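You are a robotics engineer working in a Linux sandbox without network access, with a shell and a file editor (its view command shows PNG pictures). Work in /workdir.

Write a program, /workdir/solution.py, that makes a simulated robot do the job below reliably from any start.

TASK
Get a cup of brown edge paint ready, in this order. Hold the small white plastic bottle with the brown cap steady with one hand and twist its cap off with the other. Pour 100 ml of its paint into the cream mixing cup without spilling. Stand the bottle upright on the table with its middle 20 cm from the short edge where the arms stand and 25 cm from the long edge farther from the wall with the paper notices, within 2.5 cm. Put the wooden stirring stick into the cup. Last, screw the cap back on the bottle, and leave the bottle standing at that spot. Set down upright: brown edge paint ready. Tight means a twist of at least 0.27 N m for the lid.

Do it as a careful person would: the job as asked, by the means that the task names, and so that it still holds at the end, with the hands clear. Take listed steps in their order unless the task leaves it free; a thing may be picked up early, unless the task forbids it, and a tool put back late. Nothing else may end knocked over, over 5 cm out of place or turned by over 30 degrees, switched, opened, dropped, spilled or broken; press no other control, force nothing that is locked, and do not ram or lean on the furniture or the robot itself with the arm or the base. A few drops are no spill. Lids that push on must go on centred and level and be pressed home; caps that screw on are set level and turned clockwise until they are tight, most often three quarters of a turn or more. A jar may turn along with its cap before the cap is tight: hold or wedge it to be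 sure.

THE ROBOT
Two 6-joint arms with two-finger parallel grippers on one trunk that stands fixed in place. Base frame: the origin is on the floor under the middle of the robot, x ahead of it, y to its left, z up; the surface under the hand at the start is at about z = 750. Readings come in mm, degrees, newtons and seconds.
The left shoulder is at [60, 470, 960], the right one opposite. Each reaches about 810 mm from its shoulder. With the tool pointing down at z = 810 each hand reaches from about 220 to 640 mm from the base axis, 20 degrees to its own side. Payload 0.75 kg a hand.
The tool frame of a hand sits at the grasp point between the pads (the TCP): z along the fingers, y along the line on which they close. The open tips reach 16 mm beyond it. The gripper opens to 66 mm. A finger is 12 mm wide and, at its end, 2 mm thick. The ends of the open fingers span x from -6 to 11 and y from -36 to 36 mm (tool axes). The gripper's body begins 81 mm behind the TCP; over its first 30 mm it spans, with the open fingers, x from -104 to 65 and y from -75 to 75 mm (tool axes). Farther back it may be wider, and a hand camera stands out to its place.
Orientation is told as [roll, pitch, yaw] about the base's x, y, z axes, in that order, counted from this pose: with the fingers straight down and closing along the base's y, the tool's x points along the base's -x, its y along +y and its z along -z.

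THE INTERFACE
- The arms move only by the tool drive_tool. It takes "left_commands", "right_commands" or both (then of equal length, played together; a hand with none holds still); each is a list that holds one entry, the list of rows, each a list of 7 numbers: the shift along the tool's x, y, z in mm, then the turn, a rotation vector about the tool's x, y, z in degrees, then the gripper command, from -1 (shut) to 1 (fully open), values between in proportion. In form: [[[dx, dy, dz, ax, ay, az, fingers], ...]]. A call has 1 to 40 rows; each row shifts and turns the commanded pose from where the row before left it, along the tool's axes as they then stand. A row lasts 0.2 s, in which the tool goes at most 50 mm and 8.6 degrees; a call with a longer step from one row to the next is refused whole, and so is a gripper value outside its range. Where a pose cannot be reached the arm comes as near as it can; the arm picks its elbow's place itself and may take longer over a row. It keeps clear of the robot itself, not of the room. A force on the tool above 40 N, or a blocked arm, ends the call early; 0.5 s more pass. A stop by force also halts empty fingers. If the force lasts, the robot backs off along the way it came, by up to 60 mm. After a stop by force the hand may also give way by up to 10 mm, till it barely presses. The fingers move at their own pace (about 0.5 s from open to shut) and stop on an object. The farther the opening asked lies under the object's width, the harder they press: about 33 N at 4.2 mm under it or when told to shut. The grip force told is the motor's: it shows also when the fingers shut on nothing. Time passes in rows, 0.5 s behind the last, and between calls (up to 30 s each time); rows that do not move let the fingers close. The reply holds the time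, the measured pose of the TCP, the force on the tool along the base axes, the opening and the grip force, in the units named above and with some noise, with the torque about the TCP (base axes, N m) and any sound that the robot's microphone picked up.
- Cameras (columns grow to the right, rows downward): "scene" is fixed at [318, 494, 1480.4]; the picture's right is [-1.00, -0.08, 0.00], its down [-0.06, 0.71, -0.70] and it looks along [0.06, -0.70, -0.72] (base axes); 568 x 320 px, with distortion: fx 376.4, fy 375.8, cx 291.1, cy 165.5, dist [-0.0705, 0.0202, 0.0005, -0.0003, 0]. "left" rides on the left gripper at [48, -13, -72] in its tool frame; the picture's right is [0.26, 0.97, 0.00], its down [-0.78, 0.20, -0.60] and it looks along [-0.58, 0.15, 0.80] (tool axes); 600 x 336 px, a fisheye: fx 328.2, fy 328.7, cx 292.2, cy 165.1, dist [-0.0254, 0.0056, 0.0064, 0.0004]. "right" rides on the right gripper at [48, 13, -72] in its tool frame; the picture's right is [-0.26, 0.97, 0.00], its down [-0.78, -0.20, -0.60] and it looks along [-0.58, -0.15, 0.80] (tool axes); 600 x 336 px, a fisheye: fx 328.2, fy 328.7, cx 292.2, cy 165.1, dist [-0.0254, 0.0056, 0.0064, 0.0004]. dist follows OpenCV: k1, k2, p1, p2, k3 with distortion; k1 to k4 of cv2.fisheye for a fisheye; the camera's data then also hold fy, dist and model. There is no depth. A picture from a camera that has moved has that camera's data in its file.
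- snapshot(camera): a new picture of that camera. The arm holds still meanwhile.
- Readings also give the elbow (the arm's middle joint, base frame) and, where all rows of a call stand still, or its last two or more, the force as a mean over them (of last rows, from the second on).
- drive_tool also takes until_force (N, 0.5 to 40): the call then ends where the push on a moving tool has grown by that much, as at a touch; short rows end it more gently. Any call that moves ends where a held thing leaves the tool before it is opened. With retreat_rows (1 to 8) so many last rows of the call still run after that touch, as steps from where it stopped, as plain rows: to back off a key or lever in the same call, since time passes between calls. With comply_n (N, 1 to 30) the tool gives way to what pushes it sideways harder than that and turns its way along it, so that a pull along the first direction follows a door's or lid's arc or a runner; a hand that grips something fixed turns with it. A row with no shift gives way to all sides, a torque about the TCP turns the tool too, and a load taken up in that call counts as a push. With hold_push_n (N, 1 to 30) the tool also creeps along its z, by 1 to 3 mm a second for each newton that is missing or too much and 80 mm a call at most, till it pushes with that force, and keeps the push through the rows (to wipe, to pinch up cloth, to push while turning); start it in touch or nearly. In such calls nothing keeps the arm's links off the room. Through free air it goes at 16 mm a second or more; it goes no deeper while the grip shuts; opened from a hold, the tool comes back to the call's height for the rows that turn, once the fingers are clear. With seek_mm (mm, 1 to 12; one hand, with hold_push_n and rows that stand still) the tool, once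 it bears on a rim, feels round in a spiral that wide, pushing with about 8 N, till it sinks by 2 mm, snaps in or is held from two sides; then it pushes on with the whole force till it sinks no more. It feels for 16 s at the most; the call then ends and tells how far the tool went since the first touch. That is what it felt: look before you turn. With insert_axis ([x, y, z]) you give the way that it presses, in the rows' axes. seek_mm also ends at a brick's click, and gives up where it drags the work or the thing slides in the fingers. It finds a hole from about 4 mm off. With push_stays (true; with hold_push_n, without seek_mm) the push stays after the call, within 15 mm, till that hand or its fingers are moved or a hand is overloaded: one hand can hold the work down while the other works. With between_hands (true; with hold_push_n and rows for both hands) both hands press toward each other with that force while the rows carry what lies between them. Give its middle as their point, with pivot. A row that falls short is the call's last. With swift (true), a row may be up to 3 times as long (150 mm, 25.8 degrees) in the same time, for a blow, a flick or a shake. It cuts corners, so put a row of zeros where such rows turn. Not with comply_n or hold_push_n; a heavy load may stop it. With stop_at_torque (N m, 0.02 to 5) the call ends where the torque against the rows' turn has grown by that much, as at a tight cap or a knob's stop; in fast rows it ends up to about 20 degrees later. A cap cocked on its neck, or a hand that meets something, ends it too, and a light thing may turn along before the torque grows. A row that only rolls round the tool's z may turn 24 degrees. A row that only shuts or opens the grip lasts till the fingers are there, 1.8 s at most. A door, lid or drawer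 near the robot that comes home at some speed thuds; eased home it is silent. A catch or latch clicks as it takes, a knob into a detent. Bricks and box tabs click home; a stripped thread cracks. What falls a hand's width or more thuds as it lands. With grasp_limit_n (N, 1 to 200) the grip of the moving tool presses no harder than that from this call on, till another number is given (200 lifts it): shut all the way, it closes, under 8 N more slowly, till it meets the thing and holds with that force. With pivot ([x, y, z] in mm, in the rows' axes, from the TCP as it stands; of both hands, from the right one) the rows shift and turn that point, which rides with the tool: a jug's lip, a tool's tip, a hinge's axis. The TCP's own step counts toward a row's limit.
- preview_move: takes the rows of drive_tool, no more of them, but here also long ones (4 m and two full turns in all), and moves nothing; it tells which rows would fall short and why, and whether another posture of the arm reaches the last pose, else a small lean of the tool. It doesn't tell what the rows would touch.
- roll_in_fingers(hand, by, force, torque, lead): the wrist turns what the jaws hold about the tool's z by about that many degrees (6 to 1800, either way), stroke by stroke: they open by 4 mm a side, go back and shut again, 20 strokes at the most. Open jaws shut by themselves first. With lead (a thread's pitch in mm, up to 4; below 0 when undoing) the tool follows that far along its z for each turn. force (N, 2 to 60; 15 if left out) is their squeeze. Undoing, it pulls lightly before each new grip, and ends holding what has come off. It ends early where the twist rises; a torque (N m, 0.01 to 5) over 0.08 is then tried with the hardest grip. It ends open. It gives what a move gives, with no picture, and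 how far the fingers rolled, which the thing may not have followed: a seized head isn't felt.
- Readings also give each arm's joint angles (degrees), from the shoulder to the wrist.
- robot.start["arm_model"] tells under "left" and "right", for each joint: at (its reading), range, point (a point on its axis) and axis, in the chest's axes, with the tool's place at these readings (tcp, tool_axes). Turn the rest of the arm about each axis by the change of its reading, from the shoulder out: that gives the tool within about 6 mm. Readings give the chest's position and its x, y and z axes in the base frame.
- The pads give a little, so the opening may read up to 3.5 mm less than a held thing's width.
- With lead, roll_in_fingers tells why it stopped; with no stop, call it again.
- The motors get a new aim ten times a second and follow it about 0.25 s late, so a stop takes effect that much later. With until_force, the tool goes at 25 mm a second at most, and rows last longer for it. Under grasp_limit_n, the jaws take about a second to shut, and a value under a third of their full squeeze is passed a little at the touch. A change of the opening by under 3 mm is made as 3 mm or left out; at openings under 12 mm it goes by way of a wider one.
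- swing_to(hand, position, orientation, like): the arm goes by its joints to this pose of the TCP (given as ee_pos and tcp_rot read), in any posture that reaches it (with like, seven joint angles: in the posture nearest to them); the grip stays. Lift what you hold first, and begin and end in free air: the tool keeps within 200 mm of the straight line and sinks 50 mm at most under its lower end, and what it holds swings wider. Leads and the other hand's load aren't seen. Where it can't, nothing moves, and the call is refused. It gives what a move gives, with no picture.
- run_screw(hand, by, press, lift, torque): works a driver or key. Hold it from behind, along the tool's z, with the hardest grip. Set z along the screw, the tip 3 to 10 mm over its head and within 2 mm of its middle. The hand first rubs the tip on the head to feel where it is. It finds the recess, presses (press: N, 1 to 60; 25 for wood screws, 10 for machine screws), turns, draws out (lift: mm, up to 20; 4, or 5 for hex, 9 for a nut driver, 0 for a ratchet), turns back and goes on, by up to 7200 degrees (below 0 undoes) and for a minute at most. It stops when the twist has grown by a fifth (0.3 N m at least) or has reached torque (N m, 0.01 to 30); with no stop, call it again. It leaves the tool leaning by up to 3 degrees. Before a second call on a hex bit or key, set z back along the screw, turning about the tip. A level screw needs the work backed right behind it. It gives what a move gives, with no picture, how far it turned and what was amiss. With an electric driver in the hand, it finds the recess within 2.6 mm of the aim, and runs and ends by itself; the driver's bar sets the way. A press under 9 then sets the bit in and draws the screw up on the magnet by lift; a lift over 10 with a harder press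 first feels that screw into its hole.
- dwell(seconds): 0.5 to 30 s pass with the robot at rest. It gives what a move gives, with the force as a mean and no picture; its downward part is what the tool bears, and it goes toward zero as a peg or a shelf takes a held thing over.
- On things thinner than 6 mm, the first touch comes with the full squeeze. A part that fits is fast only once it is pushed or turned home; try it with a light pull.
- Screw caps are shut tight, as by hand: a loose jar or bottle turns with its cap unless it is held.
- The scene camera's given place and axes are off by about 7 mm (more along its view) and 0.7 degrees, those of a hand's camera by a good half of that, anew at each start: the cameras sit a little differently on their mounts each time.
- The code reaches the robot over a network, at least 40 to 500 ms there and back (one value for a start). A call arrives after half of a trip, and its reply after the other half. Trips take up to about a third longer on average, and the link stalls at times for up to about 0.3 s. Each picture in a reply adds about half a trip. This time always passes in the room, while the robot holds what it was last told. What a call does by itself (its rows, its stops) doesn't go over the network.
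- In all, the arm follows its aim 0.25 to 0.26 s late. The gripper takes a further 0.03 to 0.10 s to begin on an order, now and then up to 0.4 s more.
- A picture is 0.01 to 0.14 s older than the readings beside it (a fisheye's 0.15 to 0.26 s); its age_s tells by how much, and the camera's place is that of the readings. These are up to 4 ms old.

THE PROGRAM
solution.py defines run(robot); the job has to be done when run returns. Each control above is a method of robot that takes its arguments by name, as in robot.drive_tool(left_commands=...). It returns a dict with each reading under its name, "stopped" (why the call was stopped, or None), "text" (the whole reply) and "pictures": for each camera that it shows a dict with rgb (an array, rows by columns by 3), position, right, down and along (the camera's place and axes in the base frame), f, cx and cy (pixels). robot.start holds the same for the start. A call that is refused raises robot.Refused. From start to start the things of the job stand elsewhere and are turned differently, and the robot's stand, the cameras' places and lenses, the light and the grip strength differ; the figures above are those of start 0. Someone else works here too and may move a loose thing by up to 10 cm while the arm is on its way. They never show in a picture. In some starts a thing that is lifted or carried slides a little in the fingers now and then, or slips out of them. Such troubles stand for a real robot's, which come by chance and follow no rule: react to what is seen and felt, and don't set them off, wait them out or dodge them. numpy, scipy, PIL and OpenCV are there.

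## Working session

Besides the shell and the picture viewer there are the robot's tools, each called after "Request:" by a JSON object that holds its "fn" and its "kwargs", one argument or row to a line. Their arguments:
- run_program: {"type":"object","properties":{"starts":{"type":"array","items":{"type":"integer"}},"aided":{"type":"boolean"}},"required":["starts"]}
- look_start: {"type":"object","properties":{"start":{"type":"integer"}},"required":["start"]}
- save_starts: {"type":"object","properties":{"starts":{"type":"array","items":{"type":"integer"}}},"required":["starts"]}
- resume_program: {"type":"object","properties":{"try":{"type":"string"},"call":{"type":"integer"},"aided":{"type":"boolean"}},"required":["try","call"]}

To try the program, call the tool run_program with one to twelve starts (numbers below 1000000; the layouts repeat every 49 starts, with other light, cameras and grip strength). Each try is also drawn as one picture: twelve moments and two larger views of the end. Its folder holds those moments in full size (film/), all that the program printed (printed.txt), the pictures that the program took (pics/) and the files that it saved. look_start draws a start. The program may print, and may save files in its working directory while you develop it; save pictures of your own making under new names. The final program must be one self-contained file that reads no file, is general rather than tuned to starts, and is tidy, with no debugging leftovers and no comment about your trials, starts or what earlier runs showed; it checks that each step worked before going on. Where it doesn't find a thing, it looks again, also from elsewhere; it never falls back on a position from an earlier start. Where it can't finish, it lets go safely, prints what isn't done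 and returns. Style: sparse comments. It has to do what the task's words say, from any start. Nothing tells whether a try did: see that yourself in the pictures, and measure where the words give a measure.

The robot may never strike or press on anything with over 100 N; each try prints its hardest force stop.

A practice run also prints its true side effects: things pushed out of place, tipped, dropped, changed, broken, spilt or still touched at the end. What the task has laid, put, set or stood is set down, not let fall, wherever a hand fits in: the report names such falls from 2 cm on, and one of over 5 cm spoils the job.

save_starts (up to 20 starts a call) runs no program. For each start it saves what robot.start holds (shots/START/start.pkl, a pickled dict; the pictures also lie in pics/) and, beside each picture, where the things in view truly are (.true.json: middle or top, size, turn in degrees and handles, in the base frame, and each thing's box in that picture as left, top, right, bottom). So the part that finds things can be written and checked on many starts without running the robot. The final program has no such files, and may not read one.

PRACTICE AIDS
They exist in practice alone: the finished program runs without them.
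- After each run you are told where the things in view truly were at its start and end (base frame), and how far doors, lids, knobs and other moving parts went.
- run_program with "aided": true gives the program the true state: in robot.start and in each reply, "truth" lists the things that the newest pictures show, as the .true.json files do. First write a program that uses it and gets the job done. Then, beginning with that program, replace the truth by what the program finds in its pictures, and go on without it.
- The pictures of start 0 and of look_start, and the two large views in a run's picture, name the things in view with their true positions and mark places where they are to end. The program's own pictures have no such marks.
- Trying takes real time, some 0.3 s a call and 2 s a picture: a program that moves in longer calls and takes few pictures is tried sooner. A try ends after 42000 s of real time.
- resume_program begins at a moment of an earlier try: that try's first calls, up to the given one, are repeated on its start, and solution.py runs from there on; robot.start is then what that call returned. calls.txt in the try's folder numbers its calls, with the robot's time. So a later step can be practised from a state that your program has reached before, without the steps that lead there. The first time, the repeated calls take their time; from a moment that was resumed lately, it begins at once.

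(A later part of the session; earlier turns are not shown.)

Request:
{"fn": "run_program", "kwargs": {
  "starts": [44120,29416,24532,19602,4925,4915,34319,39224],
  "aided": true
}}

```text
start 44120: the program ran to its end; ended at 506 s after 361 calls; force stops 1, the hardest at 40 N; side effects: none; picture: runs/066_start44120/film.png
truly, at the start (base frame, mm): brown paint bottle middle [565.0, -102.0, 824.0], turned -149.0 degrees; mixing cup middle [570.0, 101.0, 795.0], turned 57.0 degrees; steel table top [880.0, -170.0, 750.0], turned -90.0 degrees; stirring stick middle [299.0, -2.0, 752.0], turned 38.0 degrees; lid middle [565.0, -102.0, 893.0], turned -149.0 degrees; pink box roller middle [308.0, -474.0, 794.0], turned to 0.0 degrees (shut 0.0, open 360.0); edge paint box middle [310.0, -444.0, 788.0], turned -95.0 degrees; round bamboo stand middle [324.0, -448.0, 759.0], turned -90.0 degrees; pink paint box flap middle [314.0, -402.0, 807.0], turned to -0.0 degrees (shut 0.0, open 115.0); leather tab middle [449.0, -174.0, 751.0], turned -45.0 degrees
truly, at the end (base frame, mm): brown paint bottle middle [452.0, -39.0, 824.0], turned -176.0 degrees; mixing cup middle [570.0, 101.0, 795.0], turned 57.0 degrees; steel table top [880.0, -170.0, 750.0], turned -90.0 degrees; stirring stick middle [585.0, 108.0, 819.0], turned 24.0 degrees; pink box roller middle [308.0, -474.0, 794.0], turned to 0.0 degrees (shut 0.0, open 360.0); edge paint box middle [310.0, -444.0, 788.0], turned -95.0 degrees; pink paint box flap middle [314.0, -402.0, 807.0], turned to -0.0 degrees (shut 0.0, open 115.0); round bamboo stand middle [324.0, -448.0, 759.0], turned -90.0 degrees; leather tab middle [375.0, -368.0, 755.0], turned -63.0 degrees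; leather tab middle [290.0, -318.0, 751.0], turned -58.0 degrees; leather tab middle [394.0, -386.0, 755.0], turned -35.0 degrees; leather tab middle [410.0, -394.0, 761.0], turned 11.0 degrees; leather tab middle [389.0, -373.0, 752.0], turned 10.0 degrees; leather tab middle [369.0, -346.0, 754.0], turned -45.0 degrees; leather tab middle [405.0, -387.0, 751.0], turned -1.0 degrees; leather tab middle [423.0, -396.0, 759.0], turned -12.0 degrees
truly, parts that move: pink box roller turns from 0 (shut) to 360 (open) degrees: 0 at the start, 0 to 0 on the way, 0 at the end; pink paint box flap turns from 0 (shut) to 115 (open) degrees: -0 at the start, -0 to -0 on the way, -0 at the end
survey 0; make_room 28; uncap 28; uncap: the right hand was stopped: stopped in row 3 (right hand): the force on the tool passed its limit at 40 N (the readings are from after the stop); the commanded pose is now the measured one
pour 147; stand_bottle 226; put_stick_in 242; screw_cap 284; [261] leave 341; Brown edge paint ready: 99 ml in the cup, the cap turned to 0.47 N m, the bottle 2 mm from its spot.

start 29416: the program ran to its end; ended at 625 s after 353 calls; force stops 0; side effects: none; picture: runs/066_start29416/film.png
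truly, at the start (base frame, mm): brown paint bottle middle [512.0, -105.0, 824.0], turned 172.0 degrees; mixing cup middle [583.0, -4.0, 795.0], turned -179.0 degrees; steel table top [830.0, -220.0, 750.0], turned -90.0 degrees; stirring stick middle [323.0, 89.0, 752.0], turned -82.0 degrees; lid middle [512.0, -105.0, 893.0], turned 172.0 degrees; leather tab middle [399.0, -224.0, 751.0], turned -45.0 degrees; leather tab middle [339.0, -272.0, 751.0], turned -40.0 degrees; leather tab middle [382.0, -270.0, 754.0], turned 33.0 degrees; leather tab middle [419.0, -258.0, 758.0], turned 1.0 degrees; leather tab middle [370.0, -275.0, 752.0], turned 75.0 degrees; leather tab middle [347.0, -286.0, 753.0], turned -79.0 degrees; leather tab middle [416.0, -268.0, 756.0], turned -33.0 degrees; leather tab middle [409.0, -277.0, 757.0], turned 5.0 degrees; leather tab middle [426.0, -253.0, 753.0], turned 3.0 degrees; leather tab middle [246.0, -286.0, 751.0], turned -66.0 degrees; leather tab middle [365.0, -298.0, 751.0], turned -96.0 degrees
truly, at the end (base frame, mm): brown paint bottle middle [406.0, -92.0, 824.0], turned 148.0 degrees; mixing cup middle [583.0, -4.0, 795.0], turned -179.0 degrees; steel table top [830.0, -220.0, 750.0], turned -90.0 degrees; stirring stick middle [582.0, 13.0, 819.0], turned 92.0 degrees; pink paint box flap middle [264.0, -452.0, 807.0], turned to -0.0 degrees (shut 0.0, open 115.0); pink box roller middle [258.0, -524.0, 794.0], turned to 0.0 degrees (shut 0.0, open 360.0); edge paint box middle [260.0, -494.0, 788.0], turned -95.0 degrees; round bamboo stand middle [274.0, -498.0, 759.0], turned -90.0 degrees; leather tab middle [240.0, -368.0, 751.0], turned -58.0 degrees; leather tab middle [325.0, -418.0, 755.0], turned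 -63.0 degrees; leather tab middle [319.0, -396.0, 754.0], turned -45.0 degrees; leather tab middle [321.0, -375.0, 760.0], turned -30.0 degrees; leather tab middle [344.0, -436.0, 755.0], turned -35.0 degrees; leather tab middle [343.0, -399.0, 759.0], turned -43.0 degrees; leather tab middle [332.0, -376.0, 758.0], turned 3.0 degrees; leather tab middle [339.0, -423.0, 752.0], turned 10.0 degrees
truly, parts that move: pink paint box flap turns from 0 (shut) to 115 (open) degrees: -0 at the start, -0 to -0 on the way, -0 at the end; pink box roller turns from 0 (shut) to 360 (open) degrees: 0 at the start, 0 to 0 on the way, 0 at the end
survey 0; make_room 28; uncap 28; pour 99; stand_bottle 212; put_stick_in 228; screw_cap 280; [260] leave 339; Brown edge paint ready: 96 ml in the cup, the cap turned to 0.48 N m, the bottle 3 mm from its spot.

start 24532: the program ran to its end; ended at 535 s after 333 calls; force stops 0; side effects: none; picture: runs/066_start24532/film.png
truly, at the start (base frame, mm): brown paint bottle middle [353.0, -64.0, 824.0], turned 108.0 degrees; mixing cup middle [519.0, -4.0, 795.0], turned 6.0 degrees; steel table top [830.0, -220.0, 750.0], turned -90.0 degrees; stirring stick middle [245.0, 24.0, 752.0], turned 46.0 degrees; lid middle [353.0, -64.0, 893.0], turned 108.0 degrees; leather tab middle [339.0, -272.0, 751.0], turned -40.0 degrees; leather tab middle [399.0, -224.0, 751.0], turned -45.0 degrees; leather tab middle [382.0, -270.0, 754.0], turned 33.0 degrees; leather tab middle [347.0, -286.0, 753.0], turned -79.0 degrees; leather tab middle [370.0, -275.0, 752.0], turned 75.0 degrees; leather tab middle [419.0, -258.0, 758.0], turned 1.0 degrees; leather tab middle [246.0, -286.0, 751.0], turned -66.0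 degrees; leather tab middle [270.0, -297.0, 751.0], turned -68.0 degrees; leather tab middle [416.0, -268.0, 756.0], turned -33.0 degrees; leather tab middle [409.0, -277.0, 757.0], turned 5.0 degrees; leather tab middle [365.0, -298.0, 751.0], turned -96.0 degrees
truly, at the end (base frame, mm): brown paint bottle middle [405.0, -91.0, 824.0], turned 111.0 degrees; mixing cup middle [519.0, -4.0, 795.0], turned 6.0 degrees; stirring stick middle [535.0, -8.0, 819.0], turned -11.0 degrees; pink paint box flap middle [264.0, -452.0, 807.0], turned to -0.0 degrees (shut 0.0, open 115.0); edge paint box middle [260.0, -494.0, 788.0], turned -95.0 degrees; pink box roller middle [258.0, -524.0, 794.0], turned to 0.0 degrees (shut 0.0, open 360.0); round bamboo stand middle [274.0, -498.0, 759.0], turned -90.0 degrees; leather tab middle [240.0, -368.0, 751.0], turned -58.0 degrees; leather tab middle [325.0, -418.0, 755.0], turned -63.0 degrees; leather tab middle [319.0, -396.0, 754.0], turned -45.0 degrees; leather tab middle [321.0, -375.0, 760.0], turned -30.0 degrees; leather tab middle [343.0, -399.0, 759.0], turned -43.0 degrees; leather tab middle [332.0, -376.0, 758.0], turned 3.0 degrees; leather tab middle [344.0, -436.0, 755.0], turned -35.0 degrees; leather tab middle [323.0, -382.0, 753.0], turned -13.0 degrees; leather tab middle [334.0, -406.0, 752.0], turned 20.0 degrees
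truly, parts that move: pink paint box flap turns from 0 (shut) to 115 (open) degrees: -0 at the start, -0 to -0 on the way, -0 at the end; pink box roller turns from 0 (shut) to 360 (open) degrees: 0 at the start, 0 to 0 on the way, 0 at the end
survey 0; make_room 32; uncap 32; pour 86; stand_bottle 164; put_stick_in 178; screw_cap 216; [260] leave 319; Brown edge paint ready: 101 ml in the cup, the cap turned to 0.46 N m, the bottle 0 mm from its spot.

start 19602: the program ran to its end; ended at 448 s after 301 calls; force stops 0; side effects: none; picture: runs/066_start19602/film.png
truly, at the start (base frame, mm): brown paint bottle middle [449.0, -83.0, 824.0], turned -132.0 degrees; mixing cup middle [411.0, 148.0, 795.0], turned -147.0 degrees; steel table top [830.0, -170.0, 750.0], turned -90.0 degrees; stirring stick middle [254.0, 102.0, 752.0], turned -39.0 degrees; lid middle [449.0, -83.0, 893.0], turned -132.0 degrees; leather tab middle [399.0, -174.0, 751.0], turned -45.0 degrees; leather tab middle [419.0, -208.0, 758.0], turned 1.0 degrees; leather tab middle [382.0, -220.0, 754.0], turned 33.0 degrees; leather tab middle [339.0, -222.0, 751.0], turned -40.0 degrees; leather tab middle [370.0, -225.0, 752.0], turned 75.0 degrees; leather tab middle [416.0, -218.0, 756.0], turned -33.0 degrees; leather tab middle [426.0, -203.0, 753.0], turned 3.0 degrees; leather tab middle [409.0, -227.0, 757.0], turned 5.0 degrees; leather tab middle [347.0, -236.0, 753.0], turned -79.0 degrees; leather tab middle [408.0, -221.0, 752.0], turned 15.0 degrees; leather tab middle [445.0, -220.0, 758.0], turned -39.0 degrees
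truly, at the end (base frame, mm): brown paint bottle middle [404.0, -41.0, 824.0], turned -135.0 degrees; mixing cup middle [411.0, 148.0, 795.0], turned -147.0 degrees; stirring stick middle [422.0, 161.0, 820.0], turned 54.0 degrees; pink paint box flap middle [264.0, -402.0, 807.0], turned to -0.0 degrees (shut 0.0, open 115.0); pink box roller middle [258.0, -474.0, 794.0], turned to 0.0 degrees (shut 0.0, open 360.0); edge paint box middle [260.0, -444.0, 788.0], turned -95.0 degrees; round bamboo stand middle [274.0, -448.0, 759.0], turned -90.0 degrees; leather tab middle [325.0, -368.0, 755.0], turned -63.0 degrees; leather tab middle [240.0, -318.0, 751.0], turned -58.0 degrees; leather tab middle [344.0, -386.0, 755.0], turned -35.0 degrees; leather tab middle [360.0, -394.0, 761.0], turned 11.0 degrees; leather tab middle [319.0, -346.0, 754.0], turned -45.0 degrees; leather tab middle [339.0, -373.0, 752.0], turned 10.0 degrees; leather tab middle [321.0, -325.0, 760.0], turned -30.0 degrees; leather tab middle [334.0, -356.0, 752.0], turned 20.0 degrees; leather tab middle [343.0, -349.0, 759.0], turned -43.0 degrees
truly, parts that move: pink paint box flap turns from 0 (shut) to 115 (open) degrees: -0 at the start, -0 to -0 on the way, -0 at the end; pink box roller turns from 0 (shut) to 360 (open) degrees: 0 at the start, 0 to 0 on the way, 0 at the end
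survey 0; make_room 36; uncap 36; pour 102; stand_bottle 185; put_stick_in 202; screw_cap 239; [262] leave 287; Brown edge paint ready: 102 ml in the cup, the cap turned to 0.47 N m, the bottle 1 mm from its spot.

start 4925: the program ran to its end; ended at 548 s after 273 calls; force stops 0; side effects: none; picture: runs/066_start4925/film.png
truly, at the start (base frame, mm): brown paint bottle middle [363.0, -204.0, 824.0], turned 102.0 degrees; mixing cup middle [409.0, 17.0, 795.0], turned -170.0 degrees; steel table top [830.0, -270.0, 750.0], turned -90.0 degrees; stirring stick middle [314.0, -23.0, 752.0], turned 125.0 degrees; lid middle [363.0, -204.0, 893.0], turned 102.0 degrees; leather tab middle [339.0, -322.0, 751.0], turned -40.0 degrees; leather tab middle [347.0, -336.0, 753.0], turned -79.0 degrees; leather tab middle [382.0, -320.0, 754.0], turned 33.0 degrees; leather tab middle [370.0, -325.0, 752.0], turned 75.0 degrees; leather tab middle [378.0, -367.0, 761.0], turned 74.0 degrees; leather tab middle [399.0, -274.0, 751.0], turned -45.0 degrees; leather tab middle [419.0, -308.0, 758.0], turned 1.0 degrees; leather tab middle [409.0, -327.0, 757.0], turned 5.0 degrees; leather tab middle [270.0, -347.0, 751.0], turned -68.0 degrees; leather tab middle [416.0, -318.0, 756.0], turned -33.0 degrees; leather tab middle [365.0, -348.0, 751.0], turned -96.0 degrees
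truly, at the end (base frame, mm): brown paint bottle middle [409.0, -138.0, 824.0], turned 125.0 degrees; mixing cup middle [409.0, 17.0, 795.0], turned -170.0 degrees; stirring stick middle [418.0, 31.0, 824.0], turned 68.0 degrees; pink paint box flap middle [264.0, -502.0, 807.0], turned to -0.0 degrees (shut 0.0, open 115.0); edge paint box middle [260.0, -544.0, 788.0], turned -95.0 degrees; pink box roller middle [258.0, -574.0, 794.0], turned to 0.0 degrees (shut 0.0, open 360.0); leather tab middle [240.0, -418.0, 751.0], turned -58.0 degrees; leather tab middle [321.0, -425.0, 760.0], turned -30.0 degrees; leather tab middle [319.0, -446.0, 754.0], turned -45.0 degrees; leather tab middle [332.0, -426.0, 758.0], turned 3.0 degrees; leather tab middle [224.0, -343.0, 751.0], turned -88.0 degrees; leather tab middle [329.0, -428.0, 755.0], turned -7.0 degrees; leather tab middle [323.0, -432.0, 753.0], turned -13.0 degrees; leather tab middle [325.0, -468.0, 755.0], turned -63.0 degrees; leather tab middle [270.0, -347.0, 751.0], turned -68.0 degrees; leather tab middle [326.0, -402.0, 754.0], turned 37.0 degrees
truly, parts that move: pink paint box flap turns from 0 (shut) to 115 (open) degrees: -0 at the start, -0 to -0 on the way, -0 at the end; pink box roller turns from 0 (shut) to 360 (open) degrees: 0 at the start, 0 to 0 on the way, 0 at the end
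survey 0; make_room 32; uncap 32; pour 86; stand_bottle 163; put_stick_in 177; screw_cap 208; [262] leave 259; Brown edge paint ready: 103 ml in the cup, the cap turned to 0.47 N m, the bottle 6 mm from its spot.

start 4915: the program ran to its end; ended at 599 s after 396 calls; force stops 1, the hardest at 40 N; side effects: brown bottle tipped; spilled 29 ml or g; tab was pushed out of place; tab was pushed out of place; tab was pushed out of place; tab was pushed out of place; picture: runs/066_start4915/film.png
truly, at the start (base frame, mm): brown paint bottle middle [307.0, -112.0, 824.0], turned 148.0 degrees; mixing cup middle [384.0, 34.0, 795.0], turned 3.0 degrees; steel table top [830.0, -220.0, 750.0], turned -90.0 degrees; stirring stick middle [266.0, 78.0, 752.0], turned -141.0 degrees; lid middle [307.0, -112.0, 893.0], turned 148.0 degrees; leather tab middle [419.0, -258.0, 758.0], turned 1.0 degrees; leather tab middle [399.0, -224.0, 751.0], turned -45.0 degrees; leather tab middle [382.0, -270.0, 754.0], turned 33.0 degrees; leather tab middle [416.0, -268.0, 756.0], turned -33.0 degrees; leather tab middle [409.0, -277.0, 757.0], turned 5.0 degrees; leather tab middle [370.0, -275.0, 752.0], turned 75.0 degrees; leather tab middle [339.0, -273.0, 751.0], turned -40.0 degrees; leather tab middle [347.0, -286.0, 753.0], turned -79.0 degrees; leather tab middle [426.0, -254.0, 753.0], turned 3.0 degrees; leather tab middle [408.0, -272.0, 752.0], turned 15.0 degrees; leather tab middle [408.0, -299.0, 758.0], turned -36.0 degrees
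truly, at the end (base frame, mm): brown paint bottle middle [451.0, -143.0, 778.0], turned -169.0 degrees; mixing cup middle [405.0, 66.0, 795.0], turned -4.0 degrees; steel table top [830.0, -220.0, 750.0], turned -90.0 degrees; stirring stick middle [419.0, 76.0, 819.0], turned -145.0 degrees; pink paint box flap middle [264.0, -452.0, 807.0], turned to -0.0 degrees (shut 0.0, open 115.0); pink box roller middle [258.0, -524.0, 794.0], turned to -0.0 degrees (shut 0.0, open 360.0); edge paint box middle [260.0, -494.0, 788.0], turned -95.0 degrees; round bamboo stand middle [274.0, -499.0, 759.0], turned -90.0 degrees; leather tab middle [322.0, -420.0, 754.0], turned -54.0 degrees; leather tab middle [344.0, -440.0, 754.0], turned -32.0 degrees; leather tab middle [360.0, -443.0, 761.0], turned 10.0 degrees; leather tab middle [314.0, -399.0, 753.0], turned -42.0 degrees; leather tab middle [338.0, -422.0, 752.0], turned 12.0 degrees; leather tab middle [372.0, -446.0, 759.0], turned -13.0 degrees; leather tab middle [333.0, -407.0, 752.0], turned 16.0 degrees; leather tab middle [355.0, -437.0, 751.0], turned -1.0 degrees
truly, parts that move: pink paint box flap turns from 0 (shut) to 115 (open) degrees: -0 at the start, -0 to -0 on the way, -0 at the end; pink box roller turns from 0 (shut) to 360 (open) degrees: 0 at the start, 0 to 0 on the way, -0 at the end
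survey 0; make_room 32; uncap 60; pour 108; stand_bottle 186; put_stick_in 201; screw_cap 310; screw_cap: the left hand finds no clear way to the bottle
screw_cap: the left hand finds no clear way to the bottle
screw_cap: the left hand finds no clear way to the bottle
screw_cap: the left hand finds no clear way to the bottle
give_up 378; Not done: screw the cap back on
Not done: leave the bottle at its spot

start 34319: the program ran to its end; ended at 760 s after 523 calls; force stops 6, the hardest at 40 N; side effects: none; picture: runs/066_start34319/film.png
truly, at the start (base frame, mm): brown paint bottle middle [486.0, -56.0, 824.0], turned -62.0 degrees; mixing cup middle [381.0, 75.0, 795.0], turned 46.0 degrees; steel table top [830.0, -170.0, 750.0], turned -90.0 degrees; stirring stick middle [245.0, 1.0, 752.0], turned -65.0 degrees; lid middle [486.0, -56.0, 893.0], turned -62.0 degrees; leather tab middle [339.0, -222.0, 751.0], turned -40.0 degrees; leather tab middle [399.0, -174.0, 751.0], turned -45.0 degrees; leather tab middle [382.0, -220.0, 754.0], turned 33.0 degrees; leather tab middle [347.0, -236.0, 753.0], turned -79.0 degrees; leather tab middle [370.0, -225.0, 752.0], turned 75.0 degrees; leather tab middle [419.0, -208.0, 758.0], turned 1.0 degrees; leather tab middle [409.0, -227.0, 757.0], turned 5.0 degrees; leather tab middle [416.0, -218.0, 756.0], turned -33.0 degrees; leather tab middle [378.0, -267.0, 761.0], turned 74.0 degrees; leather tab middle [365.0, -248.0, 751.0], turned -96.0 degrees; leather tab middle [270.0, -247.0, 751.0], turned -68.0 degrees
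truly, at the end (base frame, mm): brown paint bottle middle [402.0, -45.0, 824.0], turned -79.0 degrees; mixing cup middle [393.0, 104.0, 795.0], turned 39.0 degrees; stirring stick middle [378.0, 112.0, 819.0], turned -26.0 degrees; pink paint box flap middle [264.0, -402.0, 807.0], turned to -0.0 degrees (shut 0.0, open 115.0); pink box roller middle [258.0, -474.0, 794.0], turned to 0.0 degrees (shut 0.0, open 360.0); edge paint box middle [260.0, -444.0, 788.0], turned -95.0 degrees; round bamboo stand middle [274.0, -448.0, 759.0], turned -90.0 degrees; leather tab middle [325.0, -368.0, 755.0], turned -63.0 degrees; leather tab middle [344.0, -386.0, 755.0], turned -35.0 degrees; leather tab middle [360.0, -394.0, 761.0], turned 11.0 degrees; leather tab middle [240.0, -318.0, 751.0], turned -58.0 degrees; leather tab middle [319.0, -346.0, 754.0], turned -45.0 degrees; leather tab middle [339.0, -373.0, 752.0], turned 10.0 degrees; leather tab middle [334.0, -356.0, 752.0], turned 20.0 degrees; leather tab middle [321.0, -325.0, 760.0], turned -30.0 degrees; leather tab middle [343.0, -349.0, 759.0], turned -43.0 degrees
truly, parts that move: pink paint box flap turns from 0 (shut) to 115 (open) degrees: -0 at the start, -0 to -0 on the way, -0 at the end; pink box roller turns from 0 (shut) to 360 (open) degrees: 0 at the start, 0 to 0 on the way, 0 at the end
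survey 0; make_room 36; uncap 66; pour 133; stand_bottle 208; put_stick_in 223; put_stick_in: the left hand was stopped: stopped in row 6 (left hand): the held thing left the tool; the commanded pose is now the measured one
screw_cap 332; screw_cap: the right hand was stopped: stopped in row 3 (right hand): the force on the tool passed its limit at 40 N (the readings are from after the stop); the commanded pose is now the measured one
screw_cap: the right hand was stopped: stopped in row 3 (right hand): the force on the tool passed its limit at 40 N (the readings are from after the stop); the commanded pose is now the measured one
screw_cap: the right hand was stopped: stopped in row 3 (right hand): the force on the tool passed its limit at 40 N (the readings are from after the stop); the commanded pose is now the measured one
screw_cap: the right hand was stopped: stopped in row 2 (right hand): the force on the tool passed its limit at 40 N (the readings are from after the stop); the commanded pose is now the measured one
give_up 515; Not done: screw the cap back on
Not done: leave the bottle at its spot

start 39224: the program ran to its end; ended at 622 s after 373 calls; force stops 0; side effects: none; picture: runs/066_start39224/film.png
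truly, at the start (base frame, mm): brown paint bottle middle [433.0, -209.0, 824.0], turned -102.0 degrees; mixing cup middle [518.0, 61.0, 795.0], turned 126.0 degrees; steel table top [880.0, -270.0, 750.0], turned -90.0 degrees; stirring stick middle [347.0, -83.0, 752.0], turned 45.0 degrees; lid middle [433.0, -209.0, 893.0], turned -102.0 degrees; leather tab middle [296.0, -336.0, 751.0], turned -66.0 degrees; leather tab middle [274.0, -343.0, 751.0], turned -88.0 degrees; leather tab middle [320.0, -347.0, 751.0], turned -68.0 degrees; leather tab middle [389.0, -322.0, 751.0], turned -40.0 degrees; leather tab middle [397.0, -336.0, 753.0], turned -79.0 degrees
truly, at the end (base frame, mm): brown paint bottle middle [452.0, -138.0, 824.0], turned -86.0 degrees; mixing cup middle [518.0, 61.0, 795.0], turned 125.0 degrees; stirring stick middle [535.0, 64.0, 819.0], turned 10.0 degrees; pink paint box flap middle [314.0, -502.0, 807.0], turned to -0.0 degrees (shut 0.0, open 115.0); edge paint box middle [310.0, -544.0, 788.0], turned -95.0 degrees; pink box roller middle [308.0, -574.0, 794.0], turned to 0.0 degrees (shut 0.0, open 360.0); leather tab middle [290.0, -418.0, 751.0], turned -58.0 degrees; leather tab middle [274.0, -343.0, 751.0], turned -88.0 degrees; leather tab middle [296.0, -336.0, 751.0], turned -66.0 degrees; round bamboo stand middle [324.0, -548.0, 759.0], turned -90.0 degrees; leather tab middle [371.0, -425.0, 760.0], turned -30.0 degrees; leather tab middle [320.0, -347.0, 751.0], turned -68.0 degrees; leather tab middle [369.0, -446.0, 754.0], turned -45.0 degrees; leather tab middle [382.0, -426.0, 758.0], turned 3.0 degrees; leather tab middle [375.0, -468.0, 755.0], turned -63.0 degrees; leather tab middle [373.0, -432.0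, 753.0], turned -13.0 degrees
truly, parts that move: pink paint box flap turns from 0 (shut) to 115 (open) degrees: -0 at the start, -0 to -0 on the way, -0 at the end; pink box roller turns from 0 (shut) to 360 (open) degrees: 0 at the start, 0 to 0 on the way, 0 at the end
survey 0; make_room 36; uncap 36; uncap: the right hand was stopped: stopped in row 4 (right hand): the held thing left the tool; the commanded pose is now the measured one
pour 158; stand_bottle 235; put_stick_in 253; screw_cap 307; [262] leave 359; Brown edge paint ready: 104 ml in the cup, the cap turned to 0.47 N m, the bottle 4 mm from its spot.
```

```bash
cd /workdir; cat > dev/brief.sh <<'EOF'
# usage: brief.sh RUN from to
cut -c1-230 /workdir/runs/$1/notes.txt | grep -v "^ *File\|^    [a-z~^]\|^ *[~^]\|^$\| watch \| pour [0-9]\|learn \|^ \[\|<run_path" | awk -v a=$2 -v b=$3 '/^#/{n=substr($1,2)+0} n>=a&&n<=b' | sed 's/ dq .*//; s/np.float64//g; s/  */ /g' | awk '/truth/{k=$0; sub(/^ *[a-z]* truth/,"",k); if(k==last)next; last=k} {print}'
EOF
bash dev/brief.sh 066_start4915 186 320 | cut -c1-190 | head -90
```

```text
#186 255s ===== stand_bottle
 left truth bottle[311, 53, 857]/4 cup[405, 66, 795]/0 stick[266, 78, 752]/0 lid[231, -451, 996]/6
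#188 259s bottle in hand [ 3.49 -7.04 -3.92 -0.12 1.06] 0.71 0.71 [-69.57 0.22 -18.65]
 scene truth bottle[311, 53, 857]/4 cup[405, 66, 795]/0 stick[266, 78, 752]/0 lid[230, -452, 995]/6
#189 259s plan carry the bottle 55 gap 39 [-71. 57. 69. -79. -46. 56.]
 left truth bottle[309, 59, 950]/1 cup[405, 66, 795]/0 stick[266, 78, 752]/0 lid[230, -452, 995]/6
#191 263s bottle in hand [ 0.08 0.03 0.12 0.04 -0.05] 0.73 0.73 [-64.64 -1.19 -30.41]
 left truth bottle[399, -86, 868]/1 cup[405, 66, 795]/0 stick[266, 78, 752]/0 lid[229, -452, 994]/6
#193 270s bottle in hand [-0.06 -0.04 -0.09 0.04 0.04] 0.76 0.76 [-64.64 -1.19 -30.41]
#196 277s down 20 [ 1.1 -0.2 -13.7] [-6. 16. 11.]
 left truth bottle[403, -89, 824]/0 cup[405, 66, 795]/0 stick[266, 78, 752]/0 lid[228, -453, 994]/6
#201 282s sight left [400.19 -95.61 899.02] [0.58 0.38] 0.85 tool [-63.75 0.09 58.21]
#201 282s spot [399.32 -96.24 898. ] [400.19 -95.61 899.02]
#201 282s ===== put_stick_in
#205 293s stick [260.41 72.2 39.34]
#205 293s pinch left (180, 0, 0)
#208 299s stick True [264.28 75.03 38.5 ] [0.27 0.92]
#215 306s stick True [265.56 74.1 38.6 ] [0.3 0.88]
#217 310s down 13 [ 0. 0.1 -10.1] [-9. 13. 11.]
#218 311s down 16 [ 0.3 -0.2 -10. ] [-2. 1. 17.]
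#221 314s stick width 12.9 [-0.61 0.51 7.25] [ 0.19 0.16 -0.16]
#222 316s STOPPED drive_tool stopped in row 8 (left hand): the held thing left the tool; the commanded pose is now the measured one
 scene truth bottle[403, -89, 824]/0 cup[405, 66, 795]/0 stick[318, -100, 752]/0 lid[228, -453, 994]/6
#227 325s stick [ 310.25 -109.72 32.67]
#228 325s plan a free place 88 gap 40 [ 33. 50. 69. 5. 60. 107.]
#231 334s down 12 [ -0.8 -0. -12.4] [-1. -1. 5.]
#232 336s down 15 [ -1. -0.2 -15.4] [1. 0. 5.]
#233 337s down 18 [ -1.2 -0.2 -17.8] [-11. -7. 7.]
#234 338s down 21 [ -0.8 0.1 -17.9] [-3. -2. 12.]
#235 339s down 24 [ -0. 0.4 -18. ] [-9. -5. 14.]
#239 344s plan the stick 75 gap 10 [ 40. 22. 104. 11. 52. -83.]
#244 359s down 13 [ -0.1 -0.5 -11.5] [ 0. -0. 9.]
#245 360s down 16 [ 0.2 -0.3 -11.6] [-0. -4. 14.]
#247 368s raked [ 361.92 -187.5 766.15] [11.5 10. -6. ]
 scene truth bottle[472, -158, 777]/90 cup[405, 66, 795]/0 stick[401, -190, 752]/0
#251 375s stick [ 395.28 -198.29 75.18]
#251 375s pinch right (0, 0, 30)
#254 381s stick True [ 394.77 -199.74 75.64] [0.21 0.66]
#256 384s stick True [ 394.13 -200.34 75.58] [0.28 0.57]
#260 389s down 13 [ 1.6 1.4 -11.4] [-10. -6. 10.]
#261 390s down 16 [ 2.7 1.4 -11.7] [-2. -1. 15.]
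#264 393s stick width 12.5 [-11.08 -3.37 7.75] [ 1.49 3.82 -1.46]
#265 396s plan a free place 27 gap 26 [ 40. 60. 55. 31. 41. -48.]
#268 405s down 12 [ -0.7 0.5 -11.6] [-11. -10. 6.]
#269 406s down 15 [ -0.6 0.5 -15.2] [-21. -18. 5.]
#270 408s down 18 [ -1.2 0.3 -18.3] [-12. -10. 6.]
#271 409s down 21 [ 1. -0. -18.2] [-12. -9. 7.]
#272 410s down 24 [ 1.6 1.3 -18.1] [-19. -17. 12.]
 scene truth bottle[484, -149, 777]/91 cup[405, 66, 795]/0 stick[527, 67, 752]/0
#278 422s stick [523.63 62.59 75.88]
#278 422s pinch left (180, 0, 30)
 left truth bottle[484, -149, 777]/91 cup[405, 66, 795]/0 stick[527, 67, 752]/0 lid[538, -161, 758]/0
#281 427s stick True [525.12 56.48 74.57] [0.23 0.89]
#284 431s stick True [524.42 53.38 74.49] [0.29 0.97]
#292 440s down 13 [ 1.3 0.5 -8.6] [-25. 14. 12.]
#295 442s stick width 12.9 [-7. 3.93 5.56] [1.56 0.46 1.53]
 scene truth bottle[484, -149, 777]/91 cup[405, 66, 795]/0 stick[523, 68, 810]/1 lid[538, -161, 758]/0
#297 445s plan the cup 27 gap 21 [-68. 41. 77. 59. 77. 60.]
 scene truth bottle[484, -149, 777]/91 cup[405, 66, 795]/0 stick[403, 75, 959]/83
 left truth bottle[484, -149, 777]/91 cup[405, 66, 795]/0 stick[406, 73, 837]/83
 left truth bottle[484, -149, 777]/91 cup[405, 66, 795]/0 stick[419, 76, 819]/58
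#310 466s handle [402.21 60.03 841.72] [450.84 86.8 882.05] 0.3
#310 466s ===== screw_cap
#314 474s cap scene None
#314 474s plan look 13 gap 50 [ 54. -15. 125. -37. 29. -104.]
#316 480s cap right (([ 532.49, -168.24, 760.96]), ([-0.26, -0.06]), (0.6153846153846154))
#317 488s plan the cap 5 gap 40 [ 31. 55. 55. 5. 68. -77.]
 right truth bottle[484, -149, 777]/91 cup[405, 66, 795]/0 stick[419, 76, 819]/58 lid[538, -161, 758]/0
#319 492s cap right (([ 534.59, -166.61, 755.63]), ([ 3.93, -0.09]), (0.6730769230769231))
```

View /workdir/runs/066_start4915/film.png

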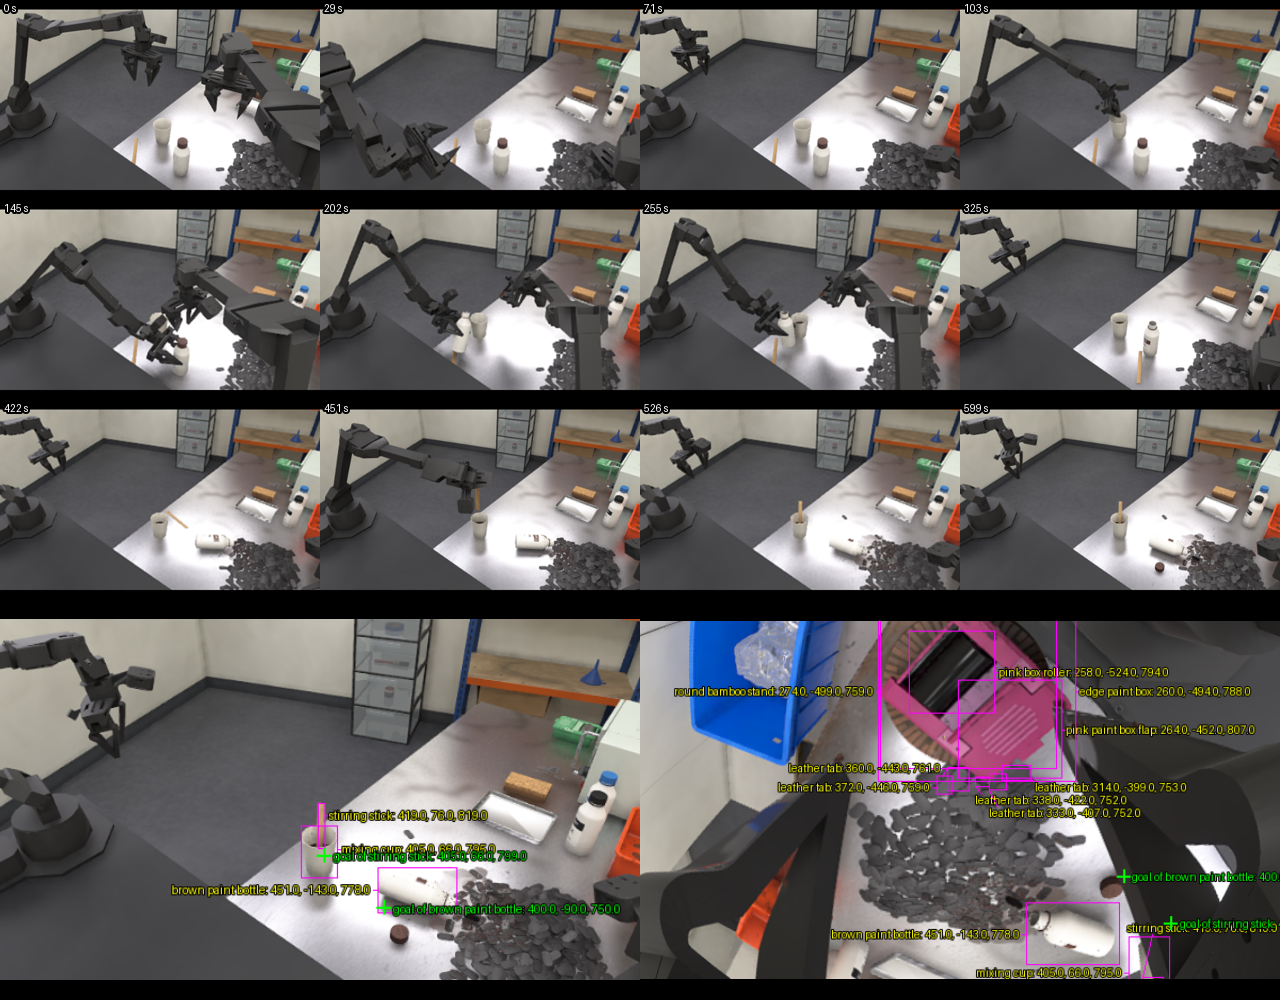

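```bash
cd /workdir && ls -la solution.py dev/final_063.py.txt && wc -l solution.py dev/final_063.py.txt && cmp solution.py dev/final_063.py.txt; grep -nE "open\(|imwrite|\.save\(|pickle|truth|np\.load|imread" dev/final_063.py.txt | head -20; ls
```

```text
-rw-r--r-- 1 agent agent 110567 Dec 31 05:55 dev/final_063.py.txt
-rw-r--r-- 1 agent agent 120236 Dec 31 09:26 solution.py
  2389 solution.py
  2229 dev/final_063.py.txt
  4618 total
solution.py dev/final_063.py.txt differ: byte 1, line 1
dev
pics
runs
shots
solution.py
start0
view
```

```bash
cd /workdir && ls -lt --time-style=full-iso runs | head -5; echo; grep -nE "[^_a-z]open\(|imwrite|\.save\(|savez|pickle|truth|np\.load|imread|^import|^from|^def run" solution.py | head -40
```

```text
total 828
drwxr-xr-x 4 agent agent 4096 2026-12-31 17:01:59.495793623 +0000 066_start4915
drwxr-xr-x 4 agent agent 4096 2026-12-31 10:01:50.014872236 +0000 066_start29416
drwxr-xr-x 4 agent agent 4096 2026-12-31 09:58:01.126863871 +0000 066_start4925
drwxr-xr-x 4 agent agent 4096 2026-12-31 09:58:00.062863832 +0000 066_start39224

1:import collections
2:import contextlib
3:import itertools
4:import math
6:import cv2
7:import numpy as np
2332:def run(robot):
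2347:import pickle,glob,traceback,time
2352:        s.r=robot; s.Refused=robot.Refused; s.start=robot.start; s.n=n; s.log={}; s.clock=0; s.truth={}; s.keep('start',{},robot.start)
2356:        for t in o.get('truth',[]): s.truth[t['name']]=t
2362:            if name=='snapshot' and o.get('truth'):
2363:                NOTES.append('      '+k['camera']+' truth '+' '.join(f"{t['name'].split()[-1]}{[round(v) for v in t['centre']]}/{round(t.get('tilt',0))}" for t in o['truth'] if t['name'] in('brown paint bottle','lid','mixing cup','stirring stick')))
2368:def state(j): return pickle.dumps(({k:(v.__dict__ if k=='known' else v) for k,v in j.__dict__.items() if k not in('robot','left','right','arms')},[{k:v for k,v in a.__dict__.items() if k not in('robot','other','reply')} for a in(j.left,j.right)],LOG.n))
2372:    d,arms,LOG.n=pickle.loads(pickle.load(open(f'/workdir/runs/{RESUME[0]}/marks.pkl','rb'))[RESUME[1]])
2375:    pics=pickle.load(open(f'/workdir/runs/{RESUME[0]}/log.pkl','rb'))[0][2]['pictures']
2383:def run(robot):
2389:        pickle.dump(LOG.log,open('log.pkl','wb')); pickle.dump(MARKS,open('marks.pkl','wb')); open('notes.txt','w').write('\n'.join(NOTES)+'\n')
```

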